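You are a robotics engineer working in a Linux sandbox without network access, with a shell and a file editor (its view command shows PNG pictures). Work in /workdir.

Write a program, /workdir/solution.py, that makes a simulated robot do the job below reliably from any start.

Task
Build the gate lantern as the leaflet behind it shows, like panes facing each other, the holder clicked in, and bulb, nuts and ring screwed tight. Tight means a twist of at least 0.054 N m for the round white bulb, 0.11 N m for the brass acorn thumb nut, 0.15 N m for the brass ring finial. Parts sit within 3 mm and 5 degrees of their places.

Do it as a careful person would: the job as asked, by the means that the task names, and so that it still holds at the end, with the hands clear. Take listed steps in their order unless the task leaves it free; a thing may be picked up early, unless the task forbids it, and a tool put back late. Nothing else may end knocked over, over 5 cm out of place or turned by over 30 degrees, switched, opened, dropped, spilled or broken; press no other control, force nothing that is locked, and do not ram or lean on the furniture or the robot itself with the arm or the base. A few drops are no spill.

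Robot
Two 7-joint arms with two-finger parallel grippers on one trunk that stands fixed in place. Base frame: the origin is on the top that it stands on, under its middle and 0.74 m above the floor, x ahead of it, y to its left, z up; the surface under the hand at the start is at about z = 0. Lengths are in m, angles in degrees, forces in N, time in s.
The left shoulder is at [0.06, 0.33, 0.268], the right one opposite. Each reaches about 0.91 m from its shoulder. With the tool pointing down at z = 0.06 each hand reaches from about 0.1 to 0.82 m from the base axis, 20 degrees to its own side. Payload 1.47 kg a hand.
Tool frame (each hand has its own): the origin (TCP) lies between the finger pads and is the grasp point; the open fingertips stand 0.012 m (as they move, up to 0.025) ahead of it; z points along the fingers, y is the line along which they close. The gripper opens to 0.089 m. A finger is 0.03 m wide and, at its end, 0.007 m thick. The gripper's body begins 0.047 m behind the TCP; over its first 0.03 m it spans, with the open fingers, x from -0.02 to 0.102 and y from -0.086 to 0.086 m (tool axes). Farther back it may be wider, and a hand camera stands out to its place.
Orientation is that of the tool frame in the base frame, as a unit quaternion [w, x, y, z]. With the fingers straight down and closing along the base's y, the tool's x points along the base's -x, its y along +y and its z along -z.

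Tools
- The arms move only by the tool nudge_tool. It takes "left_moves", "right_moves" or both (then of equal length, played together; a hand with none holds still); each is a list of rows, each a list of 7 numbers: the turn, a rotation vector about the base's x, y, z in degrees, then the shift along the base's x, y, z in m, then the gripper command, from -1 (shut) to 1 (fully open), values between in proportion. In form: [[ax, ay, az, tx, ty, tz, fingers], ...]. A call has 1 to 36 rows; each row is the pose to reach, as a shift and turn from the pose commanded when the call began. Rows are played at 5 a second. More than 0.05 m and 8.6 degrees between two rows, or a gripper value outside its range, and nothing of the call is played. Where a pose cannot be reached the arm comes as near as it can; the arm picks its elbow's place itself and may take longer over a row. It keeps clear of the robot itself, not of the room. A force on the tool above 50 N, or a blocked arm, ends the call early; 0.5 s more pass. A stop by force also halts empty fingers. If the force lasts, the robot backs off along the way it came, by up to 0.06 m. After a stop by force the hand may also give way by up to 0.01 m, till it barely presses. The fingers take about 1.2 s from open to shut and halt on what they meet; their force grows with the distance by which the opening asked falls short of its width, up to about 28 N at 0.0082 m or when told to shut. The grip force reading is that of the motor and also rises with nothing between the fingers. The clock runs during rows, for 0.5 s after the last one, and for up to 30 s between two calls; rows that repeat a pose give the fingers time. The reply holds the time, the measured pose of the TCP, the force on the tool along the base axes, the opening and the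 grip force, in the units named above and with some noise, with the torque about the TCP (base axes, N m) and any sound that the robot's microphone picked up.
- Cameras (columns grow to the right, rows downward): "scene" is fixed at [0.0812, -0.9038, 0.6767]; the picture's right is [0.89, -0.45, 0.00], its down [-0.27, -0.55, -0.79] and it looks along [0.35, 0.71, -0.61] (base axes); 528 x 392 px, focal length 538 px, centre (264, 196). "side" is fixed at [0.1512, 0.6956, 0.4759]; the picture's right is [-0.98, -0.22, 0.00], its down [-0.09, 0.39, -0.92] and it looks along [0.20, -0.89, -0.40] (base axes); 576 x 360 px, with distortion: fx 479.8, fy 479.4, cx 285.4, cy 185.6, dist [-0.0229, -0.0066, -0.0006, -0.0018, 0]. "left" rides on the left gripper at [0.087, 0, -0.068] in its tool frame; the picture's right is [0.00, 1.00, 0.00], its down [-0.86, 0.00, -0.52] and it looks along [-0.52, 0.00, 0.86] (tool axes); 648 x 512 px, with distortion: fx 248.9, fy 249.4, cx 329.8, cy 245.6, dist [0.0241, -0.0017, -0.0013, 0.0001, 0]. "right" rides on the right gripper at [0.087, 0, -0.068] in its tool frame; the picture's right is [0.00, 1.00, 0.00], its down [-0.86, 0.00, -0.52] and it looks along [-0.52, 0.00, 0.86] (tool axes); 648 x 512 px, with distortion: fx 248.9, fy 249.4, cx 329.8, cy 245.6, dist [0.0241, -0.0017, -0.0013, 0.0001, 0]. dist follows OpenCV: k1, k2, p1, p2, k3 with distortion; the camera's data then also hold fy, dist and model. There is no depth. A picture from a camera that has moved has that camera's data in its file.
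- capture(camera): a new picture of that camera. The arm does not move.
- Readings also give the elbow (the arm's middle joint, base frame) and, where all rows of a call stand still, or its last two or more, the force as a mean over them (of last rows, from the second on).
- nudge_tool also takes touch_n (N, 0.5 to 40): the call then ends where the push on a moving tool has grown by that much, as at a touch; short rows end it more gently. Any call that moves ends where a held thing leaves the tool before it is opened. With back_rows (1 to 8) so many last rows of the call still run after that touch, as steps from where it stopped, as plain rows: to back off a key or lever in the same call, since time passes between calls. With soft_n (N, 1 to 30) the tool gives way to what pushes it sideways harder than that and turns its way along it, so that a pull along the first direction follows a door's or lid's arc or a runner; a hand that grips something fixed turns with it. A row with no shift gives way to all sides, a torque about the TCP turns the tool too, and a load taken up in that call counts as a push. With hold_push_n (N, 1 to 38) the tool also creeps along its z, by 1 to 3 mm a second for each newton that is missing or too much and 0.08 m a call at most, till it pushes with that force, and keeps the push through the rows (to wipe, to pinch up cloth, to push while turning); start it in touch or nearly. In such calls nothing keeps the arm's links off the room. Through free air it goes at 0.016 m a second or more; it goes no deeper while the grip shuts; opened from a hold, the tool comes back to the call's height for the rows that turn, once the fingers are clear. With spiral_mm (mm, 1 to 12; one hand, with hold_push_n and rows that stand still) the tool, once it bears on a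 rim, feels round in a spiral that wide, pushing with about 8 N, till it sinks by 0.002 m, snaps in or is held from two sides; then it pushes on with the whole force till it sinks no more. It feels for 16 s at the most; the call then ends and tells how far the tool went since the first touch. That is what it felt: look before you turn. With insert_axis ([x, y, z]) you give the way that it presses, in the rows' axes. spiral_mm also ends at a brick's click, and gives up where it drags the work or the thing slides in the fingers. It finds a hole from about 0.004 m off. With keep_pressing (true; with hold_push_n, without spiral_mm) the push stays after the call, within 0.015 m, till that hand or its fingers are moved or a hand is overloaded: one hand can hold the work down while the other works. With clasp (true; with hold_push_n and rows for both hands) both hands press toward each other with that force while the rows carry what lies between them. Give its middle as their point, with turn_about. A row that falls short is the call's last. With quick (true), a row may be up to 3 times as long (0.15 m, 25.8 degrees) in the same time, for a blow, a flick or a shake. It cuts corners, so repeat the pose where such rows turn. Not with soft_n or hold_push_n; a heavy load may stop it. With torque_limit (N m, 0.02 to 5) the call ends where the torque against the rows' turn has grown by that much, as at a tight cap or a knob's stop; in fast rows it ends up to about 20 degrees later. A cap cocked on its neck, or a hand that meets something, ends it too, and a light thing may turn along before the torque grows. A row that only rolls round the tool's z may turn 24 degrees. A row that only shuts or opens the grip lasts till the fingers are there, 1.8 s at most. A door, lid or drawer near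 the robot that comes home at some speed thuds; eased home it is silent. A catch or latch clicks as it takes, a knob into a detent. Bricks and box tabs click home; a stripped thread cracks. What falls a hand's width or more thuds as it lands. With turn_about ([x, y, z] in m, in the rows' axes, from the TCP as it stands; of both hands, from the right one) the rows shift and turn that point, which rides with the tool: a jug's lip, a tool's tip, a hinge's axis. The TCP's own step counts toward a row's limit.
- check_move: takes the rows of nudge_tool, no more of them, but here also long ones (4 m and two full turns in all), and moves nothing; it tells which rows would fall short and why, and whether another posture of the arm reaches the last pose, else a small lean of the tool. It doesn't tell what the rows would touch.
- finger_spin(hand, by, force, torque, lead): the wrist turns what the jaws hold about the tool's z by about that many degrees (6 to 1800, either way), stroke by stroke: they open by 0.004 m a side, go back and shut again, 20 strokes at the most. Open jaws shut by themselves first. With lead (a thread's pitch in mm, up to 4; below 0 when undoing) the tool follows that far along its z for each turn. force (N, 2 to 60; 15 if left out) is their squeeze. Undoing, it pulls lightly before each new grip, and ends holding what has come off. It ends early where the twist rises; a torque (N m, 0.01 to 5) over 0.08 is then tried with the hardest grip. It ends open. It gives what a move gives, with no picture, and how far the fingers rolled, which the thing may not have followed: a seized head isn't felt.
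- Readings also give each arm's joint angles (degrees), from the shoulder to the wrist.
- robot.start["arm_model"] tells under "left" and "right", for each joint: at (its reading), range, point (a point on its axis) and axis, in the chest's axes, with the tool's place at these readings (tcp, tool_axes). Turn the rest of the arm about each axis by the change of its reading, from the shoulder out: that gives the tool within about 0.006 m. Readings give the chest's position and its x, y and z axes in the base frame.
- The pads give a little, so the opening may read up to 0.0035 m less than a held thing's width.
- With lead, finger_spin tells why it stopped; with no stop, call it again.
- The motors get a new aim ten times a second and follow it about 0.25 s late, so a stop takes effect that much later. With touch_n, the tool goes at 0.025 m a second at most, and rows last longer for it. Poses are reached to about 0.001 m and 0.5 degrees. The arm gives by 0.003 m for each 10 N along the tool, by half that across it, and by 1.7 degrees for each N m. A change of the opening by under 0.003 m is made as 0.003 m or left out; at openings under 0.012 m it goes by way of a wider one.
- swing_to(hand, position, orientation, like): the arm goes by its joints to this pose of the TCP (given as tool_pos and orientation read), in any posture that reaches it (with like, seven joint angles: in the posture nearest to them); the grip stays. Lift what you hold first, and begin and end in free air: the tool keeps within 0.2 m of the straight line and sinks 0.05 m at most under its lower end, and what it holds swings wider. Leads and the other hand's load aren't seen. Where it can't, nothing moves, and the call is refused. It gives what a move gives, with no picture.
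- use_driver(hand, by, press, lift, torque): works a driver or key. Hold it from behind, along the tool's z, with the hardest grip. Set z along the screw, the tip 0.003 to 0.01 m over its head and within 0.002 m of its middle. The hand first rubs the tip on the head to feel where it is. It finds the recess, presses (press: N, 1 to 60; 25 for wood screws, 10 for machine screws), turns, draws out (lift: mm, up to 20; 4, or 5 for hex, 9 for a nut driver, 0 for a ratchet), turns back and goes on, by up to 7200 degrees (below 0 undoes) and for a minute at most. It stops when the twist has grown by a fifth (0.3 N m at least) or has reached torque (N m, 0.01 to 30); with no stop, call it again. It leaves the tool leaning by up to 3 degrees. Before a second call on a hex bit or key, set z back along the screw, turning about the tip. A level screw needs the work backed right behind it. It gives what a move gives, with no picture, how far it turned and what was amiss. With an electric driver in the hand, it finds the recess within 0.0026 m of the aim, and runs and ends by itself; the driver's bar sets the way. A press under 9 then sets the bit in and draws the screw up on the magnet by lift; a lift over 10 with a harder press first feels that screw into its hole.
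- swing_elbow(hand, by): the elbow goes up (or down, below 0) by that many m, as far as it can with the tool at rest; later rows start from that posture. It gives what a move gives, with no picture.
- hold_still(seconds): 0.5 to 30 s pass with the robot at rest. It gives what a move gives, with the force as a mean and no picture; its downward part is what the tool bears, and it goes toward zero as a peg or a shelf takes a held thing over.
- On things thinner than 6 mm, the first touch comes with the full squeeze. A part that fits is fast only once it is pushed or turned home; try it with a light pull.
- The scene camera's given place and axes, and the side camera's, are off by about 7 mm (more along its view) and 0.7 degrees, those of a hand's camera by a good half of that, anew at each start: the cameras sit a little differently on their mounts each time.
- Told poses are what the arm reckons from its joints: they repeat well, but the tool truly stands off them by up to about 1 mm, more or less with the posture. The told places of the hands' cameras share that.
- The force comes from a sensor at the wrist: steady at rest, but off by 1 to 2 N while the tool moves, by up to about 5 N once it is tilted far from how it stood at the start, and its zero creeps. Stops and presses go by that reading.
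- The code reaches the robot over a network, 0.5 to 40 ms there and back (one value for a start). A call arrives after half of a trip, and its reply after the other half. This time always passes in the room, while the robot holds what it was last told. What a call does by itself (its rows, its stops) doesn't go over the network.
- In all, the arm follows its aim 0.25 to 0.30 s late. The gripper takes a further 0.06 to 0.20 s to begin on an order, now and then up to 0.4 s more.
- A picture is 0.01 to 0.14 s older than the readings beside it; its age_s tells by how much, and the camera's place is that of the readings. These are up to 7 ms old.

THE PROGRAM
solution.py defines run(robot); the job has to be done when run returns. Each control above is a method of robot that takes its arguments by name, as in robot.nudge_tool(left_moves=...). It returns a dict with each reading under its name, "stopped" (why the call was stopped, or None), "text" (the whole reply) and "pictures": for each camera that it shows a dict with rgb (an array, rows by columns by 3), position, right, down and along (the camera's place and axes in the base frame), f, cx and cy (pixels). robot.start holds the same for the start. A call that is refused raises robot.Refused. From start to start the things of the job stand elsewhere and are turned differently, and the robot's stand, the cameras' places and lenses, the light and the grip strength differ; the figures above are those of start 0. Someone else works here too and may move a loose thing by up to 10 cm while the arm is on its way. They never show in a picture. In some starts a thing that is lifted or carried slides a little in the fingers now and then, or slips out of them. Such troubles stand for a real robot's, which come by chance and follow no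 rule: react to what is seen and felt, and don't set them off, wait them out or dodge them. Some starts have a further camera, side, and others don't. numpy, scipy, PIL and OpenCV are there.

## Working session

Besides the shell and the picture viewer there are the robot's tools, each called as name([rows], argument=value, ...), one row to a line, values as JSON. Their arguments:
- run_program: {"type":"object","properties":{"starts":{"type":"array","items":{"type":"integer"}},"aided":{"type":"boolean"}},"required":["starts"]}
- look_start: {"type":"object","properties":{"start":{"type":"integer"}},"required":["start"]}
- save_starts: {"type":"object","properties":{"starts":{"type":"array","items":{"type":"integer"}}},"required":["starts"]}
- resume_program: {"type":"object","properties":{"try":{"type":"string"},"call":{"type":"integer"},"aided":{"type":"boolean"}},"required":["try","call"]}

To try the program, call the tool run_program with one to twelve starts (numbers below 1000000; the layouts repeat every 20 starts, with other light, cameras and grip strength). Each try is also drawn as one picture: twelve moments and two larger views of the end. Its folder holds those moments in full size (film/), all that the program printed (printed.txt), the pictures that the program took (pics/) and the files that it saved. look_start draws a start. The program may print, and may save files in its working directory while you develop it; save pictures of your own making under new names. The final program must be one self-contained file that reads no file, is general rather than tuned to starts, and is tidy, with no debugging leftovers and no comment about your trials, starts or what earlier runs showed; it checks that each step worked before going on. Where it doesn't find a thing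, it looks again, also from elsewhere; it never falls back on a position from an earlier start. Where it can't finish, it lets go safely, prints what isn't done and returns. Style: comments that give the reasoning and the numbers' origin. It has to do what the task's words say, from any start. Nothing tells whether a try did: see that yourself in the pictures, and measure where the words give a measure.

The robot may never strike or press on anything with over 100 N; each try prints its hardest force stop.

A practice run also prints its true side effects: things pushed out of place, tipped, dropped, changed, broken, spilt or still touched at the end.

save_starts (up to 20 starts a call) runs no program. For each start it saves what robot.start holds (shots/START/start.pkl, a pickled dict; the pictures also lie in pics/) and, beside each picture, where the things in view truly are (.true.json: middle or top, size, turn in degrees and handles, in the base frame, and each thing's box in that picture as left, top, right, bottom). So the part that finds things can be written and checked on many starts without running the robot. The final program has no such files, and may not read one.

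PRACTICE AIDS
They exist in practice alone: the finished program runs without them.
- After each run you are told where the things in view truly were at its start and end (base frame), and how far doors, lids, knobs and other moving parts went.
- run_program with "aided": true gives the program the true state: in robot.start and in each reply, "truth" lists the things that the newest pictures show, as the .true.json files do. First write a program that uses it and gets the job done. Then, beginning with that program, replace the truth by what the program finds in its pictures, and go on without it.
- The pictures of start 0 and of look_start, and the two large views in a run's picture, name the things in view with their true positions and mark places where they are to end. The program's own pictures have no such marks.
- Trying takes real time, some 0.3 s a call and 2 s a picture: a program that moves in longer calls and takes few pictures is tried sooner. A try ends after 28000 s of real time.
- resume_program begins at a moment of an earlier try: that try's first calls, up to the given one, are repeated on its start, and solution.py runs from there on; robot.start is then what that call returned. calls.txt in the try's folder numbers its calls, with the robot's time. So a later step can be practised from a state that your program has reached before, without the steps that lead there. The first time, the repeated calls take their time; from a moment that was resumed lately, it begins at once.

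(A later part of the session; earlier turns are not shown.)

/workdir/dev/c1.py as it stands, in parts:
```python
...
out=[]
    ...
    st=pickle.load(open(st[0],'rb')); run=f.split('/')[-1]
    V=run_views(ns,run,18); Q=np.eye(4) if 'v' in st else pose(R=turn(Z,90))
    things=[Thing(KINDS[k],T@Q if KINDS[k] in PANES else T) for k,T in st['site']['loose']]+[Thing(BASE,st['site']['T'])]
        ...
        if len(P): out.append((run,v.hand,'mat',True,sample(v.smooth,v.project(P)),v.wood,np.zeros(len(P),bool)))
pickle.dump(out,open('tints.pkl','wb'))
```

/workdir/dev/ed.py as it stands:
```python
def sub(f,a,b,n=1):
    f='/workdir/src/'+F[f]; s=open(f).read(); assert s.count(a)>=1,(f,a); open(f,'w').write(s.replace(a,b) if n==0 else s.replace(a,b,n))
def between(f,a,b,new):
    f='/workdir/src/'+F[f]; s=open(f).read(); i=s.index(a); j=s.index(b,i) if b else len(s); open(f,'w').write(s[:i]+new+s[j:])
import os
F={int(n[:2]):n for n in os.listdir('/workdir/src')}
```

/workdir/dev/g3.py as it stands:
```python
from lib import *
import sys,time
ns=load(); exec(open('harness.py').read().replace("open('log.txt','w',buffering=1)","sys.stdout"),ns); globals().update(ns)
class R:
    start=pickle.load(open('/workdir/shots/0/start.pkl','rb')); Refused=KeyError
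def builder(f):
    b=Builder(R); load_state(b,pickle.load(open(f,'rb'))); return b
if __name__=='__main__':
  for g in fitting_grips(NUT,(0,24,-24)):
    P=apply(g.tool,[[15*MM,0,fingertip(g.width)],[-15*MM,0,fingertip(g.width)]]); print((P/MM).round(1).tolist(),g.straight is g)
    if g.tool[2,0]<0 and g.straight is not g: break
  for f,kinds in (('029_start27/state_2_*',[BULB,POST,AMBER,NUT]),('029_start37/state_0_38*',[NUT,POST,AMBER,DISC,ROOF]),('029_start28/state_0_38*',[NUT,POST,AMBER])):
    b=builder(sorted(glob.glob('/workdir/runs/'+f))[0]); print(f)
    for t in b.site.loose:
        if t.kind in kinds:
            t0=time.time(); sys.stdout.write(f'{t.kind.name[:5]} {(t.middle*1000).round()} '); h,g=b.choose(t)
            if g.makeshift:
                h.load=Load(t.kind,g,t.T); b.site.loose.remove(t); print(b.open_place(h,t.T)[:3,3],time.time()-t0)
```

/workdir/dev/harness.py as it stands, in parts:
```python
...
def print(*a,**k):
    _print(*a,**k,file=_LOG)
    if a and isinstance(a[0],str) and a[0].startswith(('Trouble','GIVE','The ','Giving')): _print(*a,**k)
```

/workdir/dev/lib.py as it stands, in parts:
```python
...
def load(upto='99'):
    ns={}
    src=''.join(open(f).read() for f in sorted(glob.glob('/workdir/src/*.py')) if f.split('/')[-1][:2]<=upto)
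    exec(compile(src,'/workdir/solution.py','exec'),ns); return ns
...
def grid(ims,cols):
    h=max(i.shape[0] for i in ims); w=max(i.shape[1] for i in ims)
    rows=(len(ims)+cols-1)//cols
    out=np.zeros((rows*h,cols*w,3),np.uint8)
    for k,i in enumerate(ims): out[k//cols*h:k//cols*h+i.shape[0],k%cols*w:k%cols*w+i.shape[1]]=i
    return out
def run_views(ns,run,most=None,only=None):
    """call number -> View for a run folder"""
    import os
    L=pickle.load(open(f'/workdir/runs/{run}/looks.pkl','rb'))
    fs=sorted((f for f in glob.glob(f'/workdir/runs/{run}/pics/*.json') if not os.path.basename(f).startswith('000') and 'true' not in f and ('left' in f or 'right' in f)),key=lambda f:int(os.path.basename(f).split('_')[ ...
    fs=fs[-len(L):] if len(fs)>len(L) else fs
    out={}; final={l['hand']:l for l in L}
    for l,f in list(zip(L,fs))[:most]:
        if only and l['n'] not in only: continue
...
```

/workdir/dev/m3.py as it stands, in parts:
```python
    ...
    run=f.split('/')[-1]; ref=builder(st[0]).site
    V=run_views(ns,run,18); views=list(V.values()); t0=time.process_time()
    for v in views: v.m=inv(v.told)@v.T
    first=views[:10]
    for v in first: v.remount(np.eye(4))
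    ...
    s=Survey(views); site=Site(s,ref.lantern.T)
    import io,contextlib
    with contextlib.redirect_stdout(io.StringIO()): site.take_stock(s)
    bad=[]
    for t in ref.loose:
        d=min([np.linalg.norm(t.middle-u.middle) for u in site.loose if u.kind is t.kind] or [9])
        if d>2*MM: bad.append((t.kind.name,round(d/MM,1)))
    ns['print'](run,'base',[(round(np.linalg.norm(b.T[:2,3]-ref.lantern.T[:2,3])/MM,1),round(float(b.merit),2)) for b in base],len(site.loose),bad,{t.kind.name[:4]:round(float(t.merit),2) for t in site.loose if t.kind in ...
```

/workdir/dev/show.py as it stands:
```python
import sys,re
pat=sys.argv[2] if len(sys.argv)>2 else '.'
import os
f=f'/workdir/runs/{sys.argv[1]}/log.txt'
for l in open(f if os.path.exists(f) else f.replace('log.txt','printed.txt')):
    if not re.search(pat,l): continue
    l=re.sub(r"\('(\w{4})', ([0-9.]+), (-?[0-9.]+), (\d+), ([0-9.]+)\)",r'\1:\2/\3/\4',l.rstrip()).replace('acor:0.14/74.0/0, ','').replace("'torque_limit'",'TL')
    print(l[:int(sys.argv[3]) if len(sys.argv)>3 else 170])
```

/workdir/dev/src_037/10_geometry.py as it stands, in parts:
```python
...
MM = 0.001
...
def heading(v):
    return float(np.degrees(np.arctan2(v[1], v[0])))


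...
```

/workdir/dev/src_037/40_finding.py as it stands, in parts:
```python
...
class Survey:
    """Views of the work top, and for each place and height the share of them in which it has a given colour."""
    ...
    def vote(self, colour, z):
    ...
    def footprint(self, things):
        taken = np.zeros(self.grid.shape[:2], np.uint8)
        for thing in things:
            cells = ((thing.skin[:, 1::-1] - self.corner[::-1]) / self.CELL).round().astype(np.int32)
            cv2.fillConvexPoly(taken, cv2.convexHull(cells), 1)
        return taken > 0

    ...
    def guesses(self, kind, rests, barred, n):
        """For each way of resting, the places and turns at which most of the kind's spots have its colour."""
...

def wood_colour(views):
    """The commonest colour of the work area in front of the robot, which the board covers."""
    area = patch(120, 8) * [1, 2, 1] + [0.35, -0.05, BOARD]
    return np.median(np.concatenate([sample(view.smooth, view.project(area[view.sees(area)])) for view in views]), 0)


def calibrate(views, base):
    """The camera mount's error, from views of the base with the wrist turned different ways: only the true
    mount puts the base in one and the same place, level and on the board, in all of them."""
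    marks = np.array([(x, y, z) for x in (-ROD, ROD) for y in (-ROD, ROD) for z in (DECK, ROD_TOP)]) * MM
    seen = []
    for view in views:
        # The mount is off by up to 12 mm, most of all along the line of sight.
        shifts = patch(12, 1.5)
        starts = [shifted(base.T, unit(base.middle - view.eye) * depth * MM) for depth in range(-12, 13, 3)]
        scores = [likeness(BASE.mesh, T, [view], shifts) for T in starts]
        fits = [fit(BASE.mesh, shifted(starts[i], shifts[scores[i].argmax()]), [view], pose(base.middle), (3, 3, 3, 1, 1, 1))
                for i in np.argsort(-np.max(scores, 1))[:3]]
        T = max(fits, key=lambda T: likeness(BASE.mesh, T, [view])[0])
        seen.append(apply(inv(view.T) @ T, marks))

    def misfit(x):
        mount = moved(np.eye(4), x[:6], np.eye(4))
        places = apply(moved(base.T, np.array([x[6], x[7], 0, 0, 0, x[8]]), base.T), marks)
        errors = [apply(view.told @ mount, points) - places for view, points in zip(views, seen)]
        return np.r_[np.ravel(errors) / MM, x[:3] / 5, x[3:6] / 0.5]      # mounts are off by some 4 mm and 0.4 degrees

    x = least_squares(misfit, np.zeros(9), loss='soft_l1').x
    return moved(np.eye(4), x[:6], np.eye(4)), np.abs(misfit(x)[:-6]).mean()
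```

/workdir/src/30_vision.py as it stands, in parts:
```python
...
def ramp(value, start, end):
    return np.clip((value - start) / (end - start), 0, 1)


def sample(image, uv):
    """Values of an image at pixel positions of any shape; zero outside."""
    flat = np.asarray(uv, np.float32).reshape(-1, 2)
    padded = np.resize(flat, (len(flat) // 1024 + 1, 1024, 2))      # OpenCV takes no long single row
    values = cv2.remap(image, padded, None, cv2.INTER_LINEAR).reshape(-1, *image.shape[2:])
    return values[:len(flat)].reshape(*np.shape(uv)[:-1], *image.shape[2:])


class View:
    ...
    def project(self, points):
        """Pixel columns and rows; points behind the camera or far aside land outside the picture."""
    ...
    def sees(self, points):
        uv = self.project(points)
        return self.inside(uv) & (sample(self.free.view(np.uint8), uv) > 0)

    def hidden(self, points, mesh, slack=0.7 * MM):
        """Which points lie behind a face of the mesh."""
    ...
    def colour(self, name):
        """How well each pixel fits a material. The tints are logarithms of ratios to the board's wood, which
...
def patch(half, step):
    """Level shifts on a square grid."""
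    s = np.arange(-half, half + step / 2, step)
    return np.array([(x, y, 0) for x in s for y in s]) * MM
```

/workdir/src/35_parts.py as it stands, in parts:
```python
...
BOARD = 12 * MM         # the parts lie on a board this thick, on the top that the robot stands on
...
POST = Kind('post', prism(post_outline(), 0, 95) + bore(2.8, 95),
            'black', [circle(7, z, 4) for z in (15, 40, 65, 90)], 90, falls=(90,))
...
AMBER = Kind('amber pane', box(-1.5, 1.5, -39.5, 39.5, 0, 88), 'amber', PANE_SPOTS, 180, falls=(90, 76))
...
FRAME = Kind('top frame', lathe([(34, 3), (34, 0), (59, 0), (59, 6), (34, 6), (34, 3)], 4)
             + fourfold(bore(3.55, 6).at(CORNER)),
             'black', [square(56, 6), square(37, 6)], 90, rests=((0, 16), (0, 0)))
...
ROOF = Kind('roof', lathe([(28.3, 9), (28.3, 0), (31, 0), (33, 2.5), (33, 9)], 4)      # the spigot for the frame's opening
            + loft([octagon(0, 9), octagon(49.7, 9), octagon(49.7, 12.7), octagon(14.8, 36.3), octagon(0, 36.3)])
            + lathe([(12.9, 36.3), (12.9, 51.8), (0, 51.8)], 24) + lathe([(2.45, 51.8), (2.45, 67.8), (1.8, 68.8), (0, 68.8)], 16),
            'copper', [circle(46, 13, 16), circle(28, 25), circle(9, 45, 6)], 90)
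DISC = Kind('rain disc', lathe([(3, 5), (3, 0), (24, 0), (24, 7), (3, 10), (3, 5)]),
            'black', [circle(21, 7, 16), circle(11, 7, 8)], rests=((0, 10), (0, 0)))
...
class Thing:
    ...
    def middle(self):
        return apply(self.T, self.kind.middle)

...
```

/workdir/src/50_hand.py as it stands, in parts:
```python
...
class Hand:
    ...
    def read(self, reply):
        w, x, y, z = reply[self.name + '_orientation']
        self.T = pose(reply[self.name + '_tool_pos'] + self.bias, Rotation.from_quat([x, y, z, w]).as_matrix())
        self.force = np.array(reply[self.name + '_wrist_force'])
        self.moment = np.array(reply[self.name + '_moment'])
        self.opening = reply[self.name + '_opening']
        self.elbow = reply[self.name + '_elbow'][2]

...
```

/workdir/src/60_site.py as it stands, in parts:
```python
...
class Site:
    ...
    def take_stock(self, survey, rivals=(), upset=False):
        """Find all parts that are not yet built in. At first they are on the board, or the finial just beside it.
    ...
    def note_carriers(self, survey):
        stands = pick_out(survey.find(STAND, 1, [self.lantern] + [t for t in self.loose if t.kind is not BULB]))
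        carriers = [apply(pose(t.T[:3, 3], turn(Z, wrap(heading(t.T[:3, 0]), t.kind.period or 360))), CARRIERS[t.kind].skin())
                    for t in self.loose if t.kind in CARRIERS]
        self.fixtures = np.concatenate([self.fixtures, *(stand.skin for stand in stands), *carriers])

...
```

```bash
cd /workdir/dev && cat > /tmp/e.py <<'EOF'
from ed import *
between(40,"def wood_colour","def calibrate",'''def wood_colour(views):
    """The board's colour: the commonest warm one in the work area in front of the robot. The wood's red is about
    1.6 times its blue; that of the mat and the black and white parts is under 1.2, of copper and brass over 2.2."""
    area = patch(120, 8) * [1, 2, 1] + [0.35, -0.05, BOARD]
    colours = np.concatenate([sample(view.smooth, view.project(area[view.sees(area)])) for view in views])
    red, blue = colours[:, 0], colours[:, 2]
    return np.median(colours[(red > 1.3 * blue) & (red < 2.1 * blue)], 0)


''')
EOF
PYTHONPATH=.:$PYTHONPATH python /tmp/e.py
cat > w2.py <<'EOF'
from g3 import *
for f in sorted(sum((glob.glob('/workdir/runs/'+p) for p in sys.argv[1:]),[])):
    if not glob.glob(f+'/state_0_*.pkl'): continue
    run=f.split('/')[-1]; views=list(run_views(ns,run,18).values()); line=run
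    for h in ('right','left'):
        own=[v for v in views if v.hand==h][:5]; w=wood_colour(own); r,l,b=np.log(w/own[0].wood)
        line+=f' | R/B {w[0]/w[2]:.2f} d {r-l:+.2f} {l:+.2f} {b-l:+.2f}'
    ns['_print'](line)
EOF
python w2.py '030_*' '032_*' '037_*'
```

```text
030_start21 | R/B 1.44 d -0.05 +0.25 -0.10 | R/B 1.61 d -0.01 +0.07 +0.00
030_start22 | R/B 1.48 d -0.00 +0.11 -0.01 | R/B 1.46 d -0.01 +0.08 -0.02
030_start23 | R/B 1.47 d -0.00 +0.11 -0.01 | R/B 1.46 d -0.01 +0.09 -0.01
030_start27 | R/B 1.44 d -0.01 +0.10 -0.02 | R/B 1.48 d -0.02 +0.11 +0.00
030_start28 | R/B 1.61 d -0.04 +0.15 -0.05 | R/B 1.53 d -0.02 +0.13 -0.01
030_start29 | R/B 1.41 d -0.03 +0.21 -0.08 | R/B 1.49 d -0.01 +0.09 -0.00
030_start32 | R/B 1.50 d -0.02 +0.17 -0.02 | R/B 1.61 d -0.01 +0.08 -0.01
030_start36 | R/B 1.44 d -0.02 +0.19 -0.07 | R/B 1.50 d -0.01 +0.08 +0.00
030_start37 | R/B 1.42 d -0.01 +0.12 -0.01 | R/B 1.52 d -0.01 +0.08 -0.00
030_start39 | R/B 1.43 d -0.02 +0.18 -0.04 | R/B 1.43 d -0.01 +0.10 +0.00
032_start41 | R/B 1.50 d -0.05 +0.24 -0.09 | R/B 1.52 d -0.01 +0.09 -0.01
032_start42 | R/B 1.47 d -0.01 +0.11 -0.02 | R/B 1.57 d -0.00 +0.08 -0.01
032_start44 | R/B 1.50 d -0.04 +0.21 -0.08 | R/B 1.53 d -0.01 +0.08 +0.00
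032_start45 | R/B 1.51 d -0.03 +0.17 -0.03 | R/B 1.45 d -0.00 +0.08 -0.00
032_start48 | R/B 1.35 d -0.03 +0.11 -0.05 | R/B 1.42 d -0.01 +0.12 -0.01
032_start52 | R/B 1.40 d -0.03 +0.16 -0.03 | R/B 1.52 d -0.00 +0.08 -0.01
032_start53 | R/B 1.46 d -0.02 +0.18 -0.06 | R/B 1.60 d -0.01 +0.07 +0.00
032_start57 | R/B 1.45 d -0.00 +0.13 -0.02 | R/B 1.43 d -0.00 +0.08 -0.01
032_start58 | R/B 1.47 d -0.02 +0.14 -0.04 | R/B 1.46 d -0.01 +0.09 -0.00
032_start59 | R/B 1.46 d -0.04 +0.21 -0.10 | R/B 1.50 d -0.01 +0.10 -0.00
037_start49 | R/B 1.50 d -0.04 +0.21 -0.08 | R/B 1.52 d -0.01 +0.09 +0.00
037_start54 | R/B 1.55 d -0.02 +0.13 -0.05 | R/B 1.55 d -0.01 +0.09 +0.00
037_start55 | R/B 1.36 d -0.04 +0.19 -0.08 | R/B 1.38 d -0.01 +0.10 -0.01
037_start56 | R/B 1.46 d -0.02 +0.18 -0.06 | R/B 1.46 d -0.00 +0.07 -0.00
037_start60 | R/B 1.41 d -0.00 +0.12 -0.03 | R/B 1.43 d -0.02 +0.11 -0.01
037_start63 | R/B 1.36 d -0.00 +0.13 -0.01 | R/B 1.38 d -0.01 +0.10 -0.01
037_start66 | R/B 1.49 d -0.03 +0.17 -0.06 | R/B 1.48 d -0.02 +0.11 -0.02
037_start67 | R/B 1.45 d -0.02 +0.11 -0.04 | R/B 1.54 d -0.01 +0.08 -0.00
037_start72 | R/B 1.52 d -0.04 +0.21 -0.07 | R/B 1.65 d -0.01 +0.07 -0.00
```

```bash
cd /workdir/dev && cat > /tmp/e.py <<'EOF'
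from ed import *
sub(40,"""The wood's red is about
    1.6 times its blue; that of the mat and the black and white parts is under 1.2, of copper and brass over 2.2.""","""The wood's red is 1.35
    to 1.65 times its blue; the mat's and the black parts' is about 1, that of copper and brass over 2.""")
sub(40,"(red > 1.3 * blue) & (red < 2.1 * blue)","(red > 1.2 * blue) & (red < 2 * blue)")
EOF
PYTHONPATH=.:$PYTHONPATH python /tmp/e.py
python - <<'EOF'
s=open('lib.py').read()
s=s.replace("""    return out
def crop(""","""    return out
def rewood(ns,run,V):
    first=run_views(ns,run,18)
    for h in ('left','right'):
        w=ns['wood_colour']([v for v in first.values() if v.hand==h][:5])
        for v in V:
            if v.hand==h: v.wood=w
    return V
def crop(""")
open('lib.py','w').write(s)
s=open('c1.py').read()
s=s.replace("V=run_views(ns,run,18);","V=run_views(ns,run,18); rewood(ns,run,list(V.values()));")
s=s.replace("pickle.dump(out","""        c=st['site']['T'][:3,3]; P=np.array([[c[0]+x,c[1]+y,BOARD] for x,y in [(0.12,0),(0.1,0.03),(0.12,-0.04),(-0.085,0),(0.06,0.25),(0,0.25),(-0.06,0.25),(0.12,0.25),(0.07,-0.25),(0.03,-0.245)]]); P=P[v.sees(P)]
        for o in things:
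            if len(P): P=P[~v.hidden(P,o.mesh)]
        if len(P): out.append((run,v.hand,'wood',True,sample(v.smooth,v.project(P)),v.wood,np.zeros(len(P),bool)))
pickle.dump(out""")
open('c1.py','w').write(s)
EOF
python c1.py
cat > c3.py <<'EOF'
from lib import *
ns=load(); T=pickle.load(open('tints.pkl','rb'))
from collections import defaultdict
D=defaultdict(lambda:defaultdict(list)); names=['grey','white','black','copper','amber','brass','wood']
class V: pass
for run,hand,name,up,c,w,top in T:
    v=V(); v.smooth=c[None]; v.wood=w; r,l,b=np.log(c/w+0.03).T
    S=np.c_[np.array([ns['View'].colour(v,n)[0] for n in names]).T,r-l,l,b-l]
    for key,m in ((name+('' if up else ' lying')+' top',top),(name+('' if up else ' lying'),~top)):
        if m.any(): D[key][run,hand].append(S[m])
print(' '*22,'  '.join(f'{n:9s}' for n in names),'red / light / blue (5,50,95%)')
for key in sorted(D):
    A=np.array([np.concatenate(v).mean(0) for v in D[key].values()]); P=np.percentile(np.concatenate([np.concatenate(v) for v in D[key].values()])[:,-3:],[10,50,90],axis=0)
    print(f'{key:22s}','  '.join(f'{A[:,i].min():.2f}-{A[:,i].max():.2f}' for i in range(len(names))),*P.T.round(2))
EOF
python c3.py
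```

```text
                       grey       white      black      copper     amber      brass      wood      red / light / blue (5,50,95%)
amber pane             0.00-0.01  0.00-0.00  0.00-0.00  0.00-0.01  0.67-1.00  0.51-0.97  0.00-0.09 [0.17 0.26 0.29] [-0.54 -0.38 -0.02] [-0.71 -0.54 -0.26]
amber pane top         0.00-0.29  0.00-0.30  0.00-0.00  0.00-0.01  0.39-1.00  0.35-0.99  0.00-0.28 [-0.01  0.17  0.22] [0.02 0.18 0.41] [-0.62 -0.38  0.06]
base                   0.00-0.08  0.00-0.00  0.97-1.00  0.00-0.00  0.00-0.00  0.00-0.00  0.00-0.02 [-0.17 -0.15 -0.12] [-1.12 -0.7  -0.41] [0.23 0.26 0.28]
bulb                   0.97-1.00  0.75-0.94  0.00-0.07  0.00-0.00  0.00-0.00  0.00-0.00  0.00-0.02 [-0.14 -0.12 -0.1 ] [0.03 0.43 0.59] [0.18 0.22 0.25]
bulb lying             0.94-1.00  0.85-0.94  0.01-0.08  0.00-0.00  0.00-0.00  0.00-0.00  0.00-0.00 [-0.14 -0.12 -0.09] [0.05 0.47 0.62] [0.18 0.22 0.25]
lamp holder            0.06-0.39  0.06-0.32  0.00-0.06  0.00-0.00  0.00-0.00  0.00-0.03  0.56-0.83 [-0.11 -0.01  0.03] [-0.54 -0.24  0.43] [-0.07 -0.01  0.16]
lamp holder lying      0.54-0.93  0.51-0.90  0.00-0.06  0.00-0.00  0.00-0.00  0.00-0.01  0.02-0.36 [-0.12 -0.1  -0.03] [-0.34  0.35  0.56] [0.03 0.13 0.21]
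lamp holder lying top  0.04-0.96  0.00-0.93  0.00-0.08  0.00-0.00  0.00-0.00  0.00-0.00  0.00-0.90 [-0.12 -0.09 -0.02] [-0.28  0.33  0.55] [0.02 0.13 0.21]
lamp holder top        0.89-1.00  0.84-1.00  0.00-0.12  0.00-0.00  0.00-0.00  0.00-0.00  0.00-0.00 [-0.14 -0.12 -0.1 ] [0.38 0.5  0.6 ] [0.15 0.18 0.23]
mat                    0.00-0.10  0.00-0.07  0.00-0.15  0.00-0.00  0.00-0.20  0.00-0.20  0.00-0.10 [-0.27 -0.25 -0.23] [-0.13  0.04  0.16] [0.17 0.19 0.2 ]
nut                    0.00-0.06  0.00-0.08  0.00-0.00  0.00-0.00  0.51-0.78  0.75-0.99  0.00-0.10 [-0.01  0.1   0.2 ] [-0.44 -0.23  0.28] [-0.67 -0.45 -0.16]
opal pane              0.71-1.00  0.21-0.75  0.01-0.19  0.00-0.00  0.00-0.00  0.00-0.00  0.00-0.27 [-0.15 -0.13 -0.01] [-0.18  0.1   0.41] [0.07 0.19 0.23]
opal pane top          0.88-1.00  0.84-1.00  0.00-0.01  0.00-0.00  0.00-0.00  0.00-0.00  0.00-0.00 [-0.16 -0.14 -0.11] [0.4  0.55 0.64] [0.21 0.24 0.26]
post                   0.00-0.05  0.00-0.00  0.87-0.98  0.00-0.01  0.00-0.01  0.00-0.02  0.11-0.42 [-0.14 -0.07  0.01] [-2.42 -1.38 -0.55] [0.02 0.13 0.26]
rain disc              0.00-0.00  0.00-0.00  1.00-1.00  0.00-0.00  0.00-0.00  0.00-0.00  0.00-0.00 [-0.17 -0.15 -0.13] [-0.93 -0.72 -0.49] [0.24 0.26 0.27]
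reflector top          0.40-0.88  0.02-0.70  0.14-0.74  0.00-0.00  0.00-0.00  0.00-0.00  0.00-0.24 [-0.14 -0.11 -0.05] [-0.47 -0.07  0.59] [0.11 0.2  0.25]
ring finial lying      0.00-0.11  0.00-0.11  0.00-0.08  0.00-0.00  0.15-0.68  0.38-0.95  0.00-0.38 [-0.05  0.03  0.13] [-0.56 -0.31  0.17] [-0.51 -0.36 -0.06]
roof                   0.00-0.08  0.00-0.07  0.00-0.05  0.88-1.00  0.00-0.00  0.00-0.00  0.00-0.05 [0.26 0.37 0.42] [-0.89 -0.6  -0.06] [-0.24 -0.16 -0.09]
top frame top          0.00-0.07  0.00-0.00  0.91-1.00  0.00-0.00  0.00-0.00  0.00-0.00  0.00-0.06 [-0.17 -0.15 -0.12] [-1.   -0.78 -0.53] [0.22 0.27 0.29]
wood                   0.00-0.02  0.00-0.01  0.00-0.03  0.00-0.01  0.00-0.02  0.00-0.02  0.94-1.00 [-0.01  0.    0.02] [-0.14  0.06  0.2 ] [-0.03 -0.    0.02]
```

```bash
cd /workdir/dev && cat > /tmp/e.py <<'EOF'
from ed import *
between(30,"        grey = ramp(blue","                'copper'","""        grey = ramp(blue, 0.05, 0.13) * ramp(red, -0.23, -0.19)
        return {'grey': lambda: grey * ramp(light, -0.5, -0.2),
                'white': lambda: grey * ramp(light, -0.22, 0.1),
                'black': lambda: np.maximum(grey * ramp(light, -0.12, -0.42), ramp(light, -0.9, -1.3) * ramp(red, 0.1, 0)),
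""")
EOF
PYTHONPATH=.:$PYTHONPATH python /tmp/e.py; python c3.py | cut -c1-100
python - <<'EOF'
s=open('m3.py').read()
s=s.replace("views=list(V.values()); t0","views=rewood(ns,run,list(V.values())); t0").replace("first=views[:10]","first=[v for h in ('left','right') for v in [v for v in views if v.hand==h][:5]]")
s=s.replace("    import io,contextlib\n    with contextlib.redirect_stdout(io.StringIO()): site.take_stock(s)\n","    ns['print']=lambda *a,**k:0; site.take_stock(s); n=len(site.fixtures); site.note_carriers(s)\n")
s=s[:s.index("    ns['print'](run")]+"    ns['_print'](run[-11:],[(round(float(np.linalg.norm(b.T[:2,3]-ref.lantern.T[:2,3])/MM)),round(float(b.merit),2)) for b in base],(site.half*1000).round(),len(site.loose),len(site.fixtures)-n,int(site.plugs.sum()),int(ref.plugs.sum()),bad,'least',min((round(float(t.merit),2),t.kind.name[:4]) for t in site.loose),flush=True)\n"
s=s.replace("round(d/MM,1)","round(float(d/MM),1)")
open('m3.py','w').write(s)
EOF
(timeout 570 python m3.py '037_*' '030_*' > /tmp/a.txt 2>&1 &  timeout 570 python m3.py '032_*' '029_*' > /tmp/b.txt 2>&1; wait); cat /tmp/a.txt /tmp/b.txt
```

```text
                       grey       white      black      copper     amber      brass      wood      r
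amber pane             0.00-0.01  0.00-0.00  0.00-0.00  0.00-0.01  0.67-1.00  0.51-0.97  0.00-0.09 [
amber pane top         0.00-0.29  0.00-0.29  0.00-0.00  0.00-0.01  0.39-1.00  0.35-0.99  0.00-0.28 [
base                   0.00-0.20  0.00-0.00  0.89-0.99  0.00-0.00  0.00-0.00  0.00-0.00  0.00-0.02 [
bulb                   0.98-1.00  0.86-0.99  0.00-0.02  0.00-0.00  0.00-0.00  0.00-0.00  0.00-0.02 [
bulb lying             0.96-1.00  0.90-0.97  0.00-0.05  0.00-0.00  0.00-0.00  0.00-0.00  0.00-0.00 [
lamp holder            0.06-0.40  0.06-0.35  0.00-0.06  0.00-0.00  0.00-0.00  0.00-0.03  0.56-0.83 [
lamp holder lying      0.55-0.93  0.53-0.93  0.00-0.04  0.00-0.00  0.00-0.00  0.00-0.01  0.02-0.36 [
lamp holder lying top  0.05-0.96  0.02-0.96  0.00-0.05  0.00-0.00  0.00-0.00  0.00-0.00  0.00-0.90 [
lamp holder top        0.91-1.00  0.86-1.00  0.00-0.10  0.00-0.00  0.00-0.00  0.00-0.00  0.00-0.00 [
mat                    0.00-0.13  0.00-0.09  0.00-0.16  0.00-0.00  0.00-0.20  0.00-0.20  0.00-0.10 [
nut                    0.00-0.06  0.00-0.06  0.00-0.00  0.00-0.00  0.51-0.78  0.75-0.99  0.00-0.10 [
opal pane              0.73-1.00  0.58-0.90  0.00-0.08  0.00-0.00  0.00-0.00  0.00-0.00  0.00-0.27 [
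opal pane top          0.86-1.00  0.86-1.00  0.00-0.00  0.00-0.00  0.00-0.00  0.00-0.00  0.00-0.00 [
post                   0.00-0.07  0.00-0.01  0.84-0.97  0.00-0.01  0.00-0.01  0.00-0.02  0.11-0.42 [
rain disc              0.00-0.05  0.00-0.00  0.99-1.00  0.00-0.00  0.00-0.00  0.00-0.00  0.00-0.00 [
reflector top          0.51-0.97  0.11-0.76  0.10-0.51  0.00-0.00  0.00-0.00  0.00-0.00  0.00-0.24 [
ring finial lying      0.00-0.11  0.00-0.11  0.00-0.06  0.00-0.00  0.15-0.68  0.38-0.95  0.00-0.38 [
roof                   0.00-0.10  0.00-0.08  0.00-0.03  0.88-1.00  0.00-0.00  0.00-0.00  0.00-0.05 [
top frame top          0.00-0.14  0.00-0.01  0.89-1.00  0.00-0.00  0.00-0.00  0.00-0.00  0.00-0.06 [
wood                   0.00-0.02  0.00-0.01  0.00-0.03  0.00-0.01  0.00-0.02  0.00-0.02  0.94-1.00 [
030_start21 [(2, 0.5)] [159. 359.] 19 6642 1215 1134 [] least (0.57, 'ring')
030_start22 [(3, 0.55)] [158. 360.] 19 6642 1891 1879 [] least (0.57, 'ring')
030_start23 [(1, 0.64)] [158. 358.] 19 6642 2085 2071 [] least (0.51, 'ring')
030_start27 [(5, 0.59)] [158. 358.] 19 6642 3232 3081 [] least (0.49, 'ring')
030_start28 [(1, 0.67)] [159. 358.] 19 6642 2899 2800 [] least (0.55, 'ring')
030_start29 [(2, 0.59)] [159. 361.] 19 6642 1407 1360 [] least (0.47, 'ring')
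030_start32 [(2, 0.6)] [159. 359.] 19 6642 1152 1118 [('ring finial', 4.5)] least (0.55, 'ring')
030_start36 [(3, 0.53)] [159. 359.] 19 6642 1388 1315 [] least (0.49, 'ring')
030_start37 [(4, 0.53)] [159. 358.] 19 6642 2015 1994 [] least (0.53, 'opal')
030_start39 [(3, 0.6)] [159. 359.] 19 6642 1501 1470 [] least (0.42, 'ring')
037_start49 [(1, 0.57)] [159. 360.] 19 6642 1546 1422 [] least (0.42, 'ring')
037_start54 [(2, 0.49)] [159. 359.] 19 6642 3049 2468 [] least (0.56, 'post')
037_start55 [(4, 0.57)] [159. 358.] 19 6642 1461 1171 [] least (0.54, 'opal')
037_start56 [(2, 0.58)] [159. 359.] 19 6642 1363 1295 [] least (0.57, 'ring')
037_start60 [(5, 0.54)] [159. 360.] 19 6642 1767 1754 [] least (0.49, 'ring')
037_start63 [(1, 0.71)] [159. 359.] 19 6642 2092 2082 [] least (0.48, 'ring')
037_start66 [(3, 0.58)] [159. 359.] 19 6642 1437 1370 [] least (0.51, 'ring')
037_start67 [(1, 0.67)] [159. 360.] 19 6642 3122 2926 [] least (0.51, 'ring')
037_start72 [(7, 0.58)] [159. 359.] 19 6642 1110 1021 [('ring finial', 4.0)] least (0.5, 'ring')
029_start27 [(7, 0.58)] [158. 358.] 19 6642 3290 3104 [] least (0.51, 'ring')
029_start28 [(1, 0.66)] [159. 358.] 19 6642 2981 2874 [('amber pane', 8.9)] least (0.37, 'ambe')
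029_start31 [(2, 0.67)] [160. 360.] 19 6642 1462 1412 [] least (0.49, 'ring')
029_start37 [(3, 0.52)] [160. 357.] 19 6642 1986 1981 [] least (0.52, 'opal')
032_start41 [(4, 0.61)] [159. 359.] 19 6642 1386 1260 [('roof', 2.8)] least (0.58, 'ring')
032_start42 [(5, 0.57)] [159. 359.] 19 6642 1797 1793 [] least (0.54, 'post')
032_start44 [(4, 0.55)] [159. 360.] 19 6642 1530 1413 [] least (0.49, 'ring')
032_start45 [(3, 0.54)] [159. 359.] 19 6642 1183 1160 [] least (0.58, 'post')
032_start48 [(2, 0.5)] [159. 358.] 19 6642 2385 1890 [('amber pane', 7.4)] least (0.4, 'ambe')
032_start52 [(2, 0.6)] [159. 360.] 19 6642 1118 1137 [] least (0.58, 'ring')
032_start53 [(2, 0.55)] [158. 360.] 19 6642 1506 1373 [] least (0.54, 'ring')
032_start57 [(1, 0.66)] [160. 359.] 19 6642 1717 1701 [] least (0.52, 'post')
032_start58 [(2, 0.47)] [159. 359.] 19 6642 1822 1545 [] least (0.48, 'ring')
032_start59 [(3, 0.64)] [159. 360.] 19 6642 1484 1338 [] least (0.4, 'ring')
```

```bash
cd /workdir/dev && cat > /tmp/t.py <<'EOF'
from g3 import *
ims=[]
for run in ('032_start48','029_start28'):
    f='/workdir/runs/'+run
    st=sorted(glob.glob(f+'/state_0_*.pkl'),key=lambda s:int(s.split('_')[-1][:-4])); ref=builder(st[0]).site
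    views=rewood(ns,run,list(run_views(ns,run,18).values())); s=Survey(views)
    print([(t.middle.round(3),round(heading(t.T[:3,0]))) for t in ref.loose if t.kind is AMBER])
    bar=s.footprint([t for t in ref.loose if t.kind in (FRAME,ROOF,POST,DISC)])
    for g in s.guesses(AMBER,AMBER.rests,bar,9): print('  ',g.middle.round(3),round(heading(g.T[:3,0])),round(float(g.merit),2))
    ims.append(np.dstack([(s.vote('amber',z*MM)[::-1,::-1][60:230,60:260]*255).astype(np.uint8) for z in (57,82,99)]))
cv2.imwrite('../v/a.png',cv2.resize(grid(ims,2),None,fx=2.5,fy=2.5))
EOF
PYTHONPATH=.:$PYTHONPATH python /tmp/t.py
```

```text
[(array([0.345, 0.344, 0.056]), -180), (array([0.205, 0.343, 0.056]), 180)]
   [0.344 0.344 0.056] 0 0.73
   [0.21  0.326 0.056] 9 0.69
[(array([0.344, 0.344, 0.056]), 180), (array([0.205, 0.343, 0.056]), -180)]
   [0.344 0.344 0.056] 0 0.74
   [0.21  0.326 0.056] 9 0.7
```

View /workdir/v/a.png

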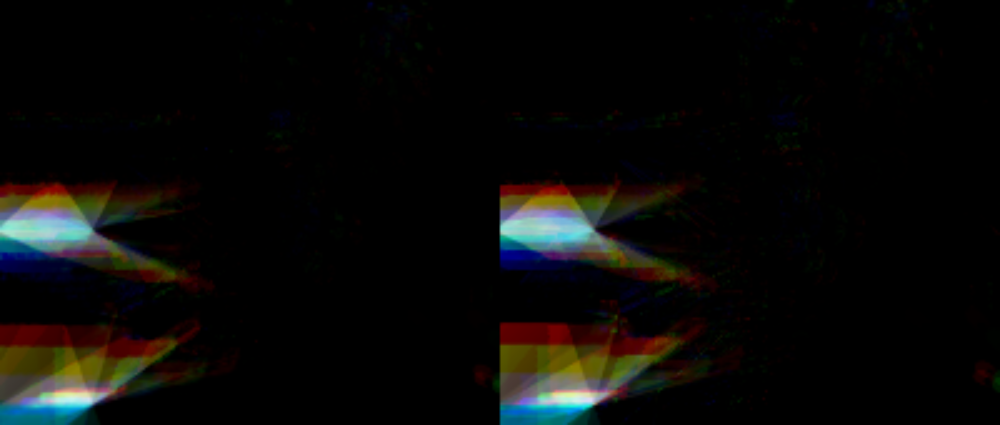

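```bash
cd /workdir && grep -H -E "Trouble-(DROP|SLIDE)" runs/03[0-7]_*/log.txt | sed 's/runs\///; s/\/log.txt:Trouble-/ /' | cut -c1-110; grep -c "slipped out" runs/030_*/log.txt runs/029_*/log.txt | grep -v ":0"
```

```text
030_start21 DROP amber pane tool [0.205 0.245 0.135] foot z 0.042
030_start29 SLIDE lamp holder [-0.4 -1.  11.3] tilt 2 foot z 0.057
030_start32 SLIDE lamp holder [-0.3  0.  -3.7] tilt 180 foot z 0.025
030_start32 SLIDE lamp holder [ 0.4  0.1 -4.2] tilt 180 foot z 0.021
030_start32 SLIDE bulb [-0.2 -0.6  4.1] tilt 1 foot z 0.087
030_start36 SLIDE amber pane [-1.4 -2.   6.8] tilt 0 foot z 0.15
030_start37 DROP post tool [0.205 0.054 0.139] foot z 0.042
030_start39 SLIDE lamp holder [-1.1  0.9 -2.6] tilt 178 foot z 0.026
030_start39 SLIDE lamp holder [ 0.2  0.1 -2.3] tilt 180 foot z 0.019
030_start39 SLIDE bulb [ 0.1 -0.1  2.9] tilt 1 foot z 0.074
030_start39 SLIDE bulb [-1.4  2.4  4.5] tilt 1 foot z 0.047
032_start41 SLIDE post [-1.   0.9  2.8] tilt 0 foot z 0.152
032_start41 SLIDE top frame [-1.1  0.8  5.3] tilt 5 foot z 0.151
032_start41 SLIDE top frame [ 0.7 -0.4 -3.1] tilt 0 foot z 0.122
032_start52 DROP opal pane tool [0.415 0.195 0.135] foot z 0.042
032_start53 SLIDE lamp holder [-1.2  0.1  9.8] tilt 2 foot z 0.056
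032_start53 DROP amber pane tool [0.395 0.246 0.134] foot z 0.042
032_start53 SLIDE amber pane [0.1 1.2 2.2] tilt 0 foot z 0.149
032_start53 DROP ring finial tool [ 0.441 -0.36   0.259] foot z 0.24
032_start58 SLIDE opal pane [-0.4 -1.1  5.7] tilt 0 foot z 0.15
032_start58 DROP nut tool [ 0.328 -0.136  0.202] foot z 0.173
034_start43 DROP nut tool [ 0.469 -0.445  0.183] foot z 0.162
037_start49 DROP post tool [0.395 0.154 0.139] foot z 0.042
037_start49 DROP opal pane tool [0.465 0.243 0.257] foot z 0.164
037_start54 SLIDE post [-0.  -0.1  2.4] tilt 0 foot z 0.164
037_start60 DROP post tool [0.324 0.056 0.139] foot z 0.042
037_start60 DROP post tool [0.324 0.058 0.139] foot z 0.042
037_start63 DROP post tool [0.466 0.055 0.139] foot z 0.042
037_start63 SLIDE top frame [ 1.   0.9 -2.2] tilt 1 foot z 0.12
037_start72 SLIDE post [ 0.3 -0.3  2.1] tilt 1 foot z 0.152
runs/030_start21/log.txt:1
runs/030_start37/log.txt:1
```

```bash
cd /workdir && python dev/show.py 037_start49 "." 190 | grep -A34 "SEAT 10" | head -44
```

```text
== SEAT 10 opal pane
  grip left 6.0 3.0 0.07  -77 12 [ 0.   0.  92.5] [-0. -0. -1.] [-0. -1.  0.]
   [303] t=554.4 nudge l 7  p=[438.9, 132.2, 190.2] F=[0.0, -0.5, -0.3] Mz=0.0 w=34.8/0.0 j=[-2, -6, 29, 129, 3, 56, -41] ez=0.56
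   [304] t=556.1 nudge l 6  p=[466.4, 244.0, 137.8] F=[0.1, -0.3, -0.1] Mz=-0.01 w=34.8/0.1 j=[-6, -3, 18, 136, 1, 47, -78] ez=0.56
   [305] capture left
  seen [-1.  -0.2 -0. ] [-0.  -0.  -0.7] 0.83
  grip left 6.0 3.0 0.07  -78 12 [ 0.   0.  92.5] [ 0. -0. -1.] [-0. -1.  0.]
   [306] t=557.4 nudge l 3  p=[464.7, 244.4, 135.7] F=[0.0, -0.4, -0.4] Mz=0.0 w=14.8/0.0 j=[-6, -3, 18, 137, 1, 46, -79] ez=0.56
   [307] t=559.3 nudge l 7 {'touch_n': 4.0} p=[464.4, 244.6, 105.3] F=[0.2, -0.3, -0.2] Mz=0.0 w=14.8/0.0 j=[-6, 0, 18, 139, -1, 41, -77] ez=0.56
   [308] t=560.7 nudge l 1  p=[464.4, 244.6, 105.3] F=[0.2, -0.3, -0.3] Mz=0.0 w=2.9/24.9 j=[-6, 0, 18, 139, -1, 41, -77] ez=0.56
   [309] t=562.0 nudge l 4  p=[464.7, 243.8, 135.8] F=[-0.2, 0.3, -0.5] Mz=0.0 w=2.9/25.2 j=[-6, -3, 18, 137, 1, 46, -79] ez=0.56
  place score 5.1
   [310] t=563.1 nudge l 7  p=[464.3, 243.7, 257.8] F=[0.3, -0.6, -0.3] Mz=0.0 w=0.0/22.4 j=[-5, -12, 16, 125, 3, 67, -81] ez=0.56 stopped in row 4: the held thing left the tool; the command
Trouble-DROP opal pane tool [0.465 0.243 0.257] foot z 0.164
Trouble: the opal pane slipped out of the fingers.
   [311] t=564.2 nudge l 1  p=[464.4, 243.7, 257.5] F=[-0.2, -0.3, -0.4] Mz=-0.01 w=13.9/0.1 j=[-5, -12, 16, 124, 3, 67, -81] ez=0.56
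    FELL [([0.396, -0.055, 0.08], -90.0, 0), ([0.427, 0.243, 0.036], -88.0, 90)]
   [312] t=565.4 nudge l 3  p=[463.8, 244.0, 288.1] F=[0.1, -0.3, -0.4] Mz=0.0 w=13.9/0.1 j=[-5, -13, 16, 120, 3, 72, -81] ez=0.56
   [313] t=568.3 nudge l 12  p=[299.3, 471.0, 301.3] F=[0.3, -0.1, 0.0] Mz=0.01 w=13.9/0.1 j=[-33, -40, 2, 139, 2, 81, -32] ez=0.53
   [314] t=570.2 nudge r 3  p=[399.0, -401.1, 260.8] F=[0.2, -0.1, -0.3] Mz=-0.01 w=88.7/0.0 j=[-33, -26, 18, 136, 8, 70, -20] ez=0.55
   [315] capture right
   [316] t=573.3 nudge r 12  p=[300.4, -280.3, 259.7] F=[0.5, 0.3, -0.1] Mz=0.01 w=88.7/0.1 j=[-2, -49, 10, 150, 8, 78, -87] ez=0.50
   [317] capture right
   [318] t=576.3 nudge r 12  p=[400.5, -219.7, 260.4] F=[0.0, 0.2, -0.4] Mz=-0.01 w=88.7/0.0 j=[-27, -30, 38, 133, 19, 72, 1] ez=0.54
   [319] capture right
   [320] t=579.2 nudge r 12  p=[450.0, -121.1, 259.6] F=[0.1, 0.0, -0.2] Mz=-0.01 w=88.7/0.0 j=[-13, -8, 39, 118, 6, 68, -66] ez=0.56
    FELL [([0.396, -0.055, 0.08], -90.0, 0), ([0.427, 0.243, 0.036], -88.0, 90)]
   [321] capture right
   [322] t=583.0 nudge r 12  p=[400.2, -19.6, 260.0] F=[0.1, -0.2, -0.5] Mz=-0.01 w=88.7/0.0 j=[-17, -5, 57, 115, 5, 68, 39] ez=0.56
   [323] capture right
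   [324] t=586.5 nudge r 11  p=[301.4, -469.7, 300.4] F=[0.1, 0.0, -0.1] Mz=0.0 w=88.7/0.1 j=[-25, -40, -3, 139, -2, 81, -28] ez=0.53
   [325] t=588.4 nudge l 3  p=[398.3, 401.5, 261.1] F=[-0.1, -0.4, -0.2] Mz=0.0 w=88.7/0.0 j=[-28, -26, 14, 136, 6, 70, -18] ez=0.55
   [326] capture left
   [327] t=592.1 nudge l 12  p=[300.5, 279.5, 261.0] F=[-0.1, -0.5, -0.2] Mz=0.0 w=88.7/0.0 j=[2, -48, 8, 150, 6, 78, -85] ez=0.50
   [328] capture left
--
== SEAT 10 opal pane
Trouble: there is no way to take hold of the opal pane.
   [344] t=632.5 nudge r 1  p=[350.9, -55.0, 189.1] F=[0.1, -0.1, -0.2] Mz=-0.01 w=88.7/0.0 j=[4, -13, 38, 135, 10, 56, -143] ez=0.56
   [345] t=633.9 nudge r 4  p=[350.7, -55.0, 218.8] F=[0.0, -0.2, -0.4] Mz=-0.02 w=88.7/0.0 j=[5, -16, 36, 132, 10, 62, -144] ez=0.56
   [346] t=636.8 nudge r 12  p=[323.7, -271.4, 261.9] F=[0.1, -0.1, -0.3] Mz=-0.02 w=88.7/0.0 j=[-18, -46, 23, 146, 17, 78, -90] ez=0.50
   [347] t=639.5 nudge r 11  p=[299.9, -470.7, 300.6] F=[0.1, -0.2, -0.4] Mz=-0.01 w=88.7/0.1 j=[-54, -42, 16, 139, 11, 82, -43] ez=0.52
   [348] t=640.8 nudge r 3  p=[400.2, -399.6, 260.6] F=[0.1, -0.2, -0.2] Mz=-0.01 w=88.7/0.1 j=[-51, -30, 33, 135, 17, 72, -27] ez=0.54
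   [349] capture right
```

```bash
cd /workdir && cat dev/r5.py; grep -H -E "Trouble|FELL|built|GIVE" runs/03[3-6]_*/log.txt | sed 's/runs\///; s/\/log.txt:/ /' | cut -c1-170 | awk '!s[$0]++' | head -60
```

```text
def run(robot):
    import re
    b=Builder(robot); out=[]
    for hand in b.hands:
        b.park(b.other(hand))
        for az in (0,20,40):
            for roll in (-140,-105,-70,0,70,105,140):
                a=-az*hand.side
                def P(d,z): return pose([*(hand.shoulder+d*turn(Z,a)[:2,0]),z],down(a+roll))
                hand.go(P(0.3,0.3)); hand.lift_elbow()
                res=[]
                for z in (0.04,0.11):
                    ds=np.arange(0.29,0.12,-0.006)
                    poses=[P(0.3,0.2),P(0.3,z)]+[P(d,z) for d in ds]
                    t=robot.check_move(**{hand.name+'_moves':hand.rows(poses)})['text']
                    m=re.search(r'row (\d+)',t)
                    res.append((round(float(ds[max(int(m.group(1))-3,0)]),3) if m else None,'body' in t[:260]))
                    if roll==-105 and az==20: _print(t[:400])
                _print(hand.name,az,roll,res)
034_start43 Trouble-DROP nut tool [ 0.469 -0.445  0.183] foot z 0.162
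034_start43     FELL [([0.237, -0.26, 0.021], -147.0, 0), ([0.482, -0.458, 0.021], -132.0, 90)]
035_start34 Trouble: the nut is not where it was.
035_start34 Trouble: the right hand did not get to [0.461 0.085 0.112]: stopped in row 3 (right hand): the force on the tool passed its limit at 50 N (the readings are fr
035_start34 Trouble: the right hand did not get to [0.491 0.095 0.112]: None.
035_start34 Trouble: the right hand did not get to [0.494 0.096 0.135]: None.
035_start35 Trouble: the right hand did not get to [0.411 0.004 0.112]: None.
035_start35 Trouble: the right hand did not get to [0.414 0.006 0.139]: None.
035_start35 Trouble: the right hand did not get to [0.441 0.034 0.112]: stopped in row 3 (right hand): the force on the tool passed its limit at 50 N (the readings are fr
035_start35 Trouble: the right hand did not get to [ 0.351 -0.306  0.212]: stopped in row 14 (right hand): the arm was blocked; the commanded pose is now the measured one
035_start35 Trouble: the right hand did not get to [ 0.341 -0.266  0.212]: stopped in row 14 (right hand): the arm was blocked; the commanded pose is now the measured one
035_start35 Trouble: the right hand did not get to [ 0.411 -0.286  0.112]: stopped in row 2 (right hand): the arm was blocked (forearm on something outside); the commande
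035_start47 Trouble: the nut is not where it was.
036_start35 Trouble: there is no room to put the nut down.
036_start35 Trouble: the nut is not where it was.
036_start47 Trouble: there is no room to put the nut down.
```

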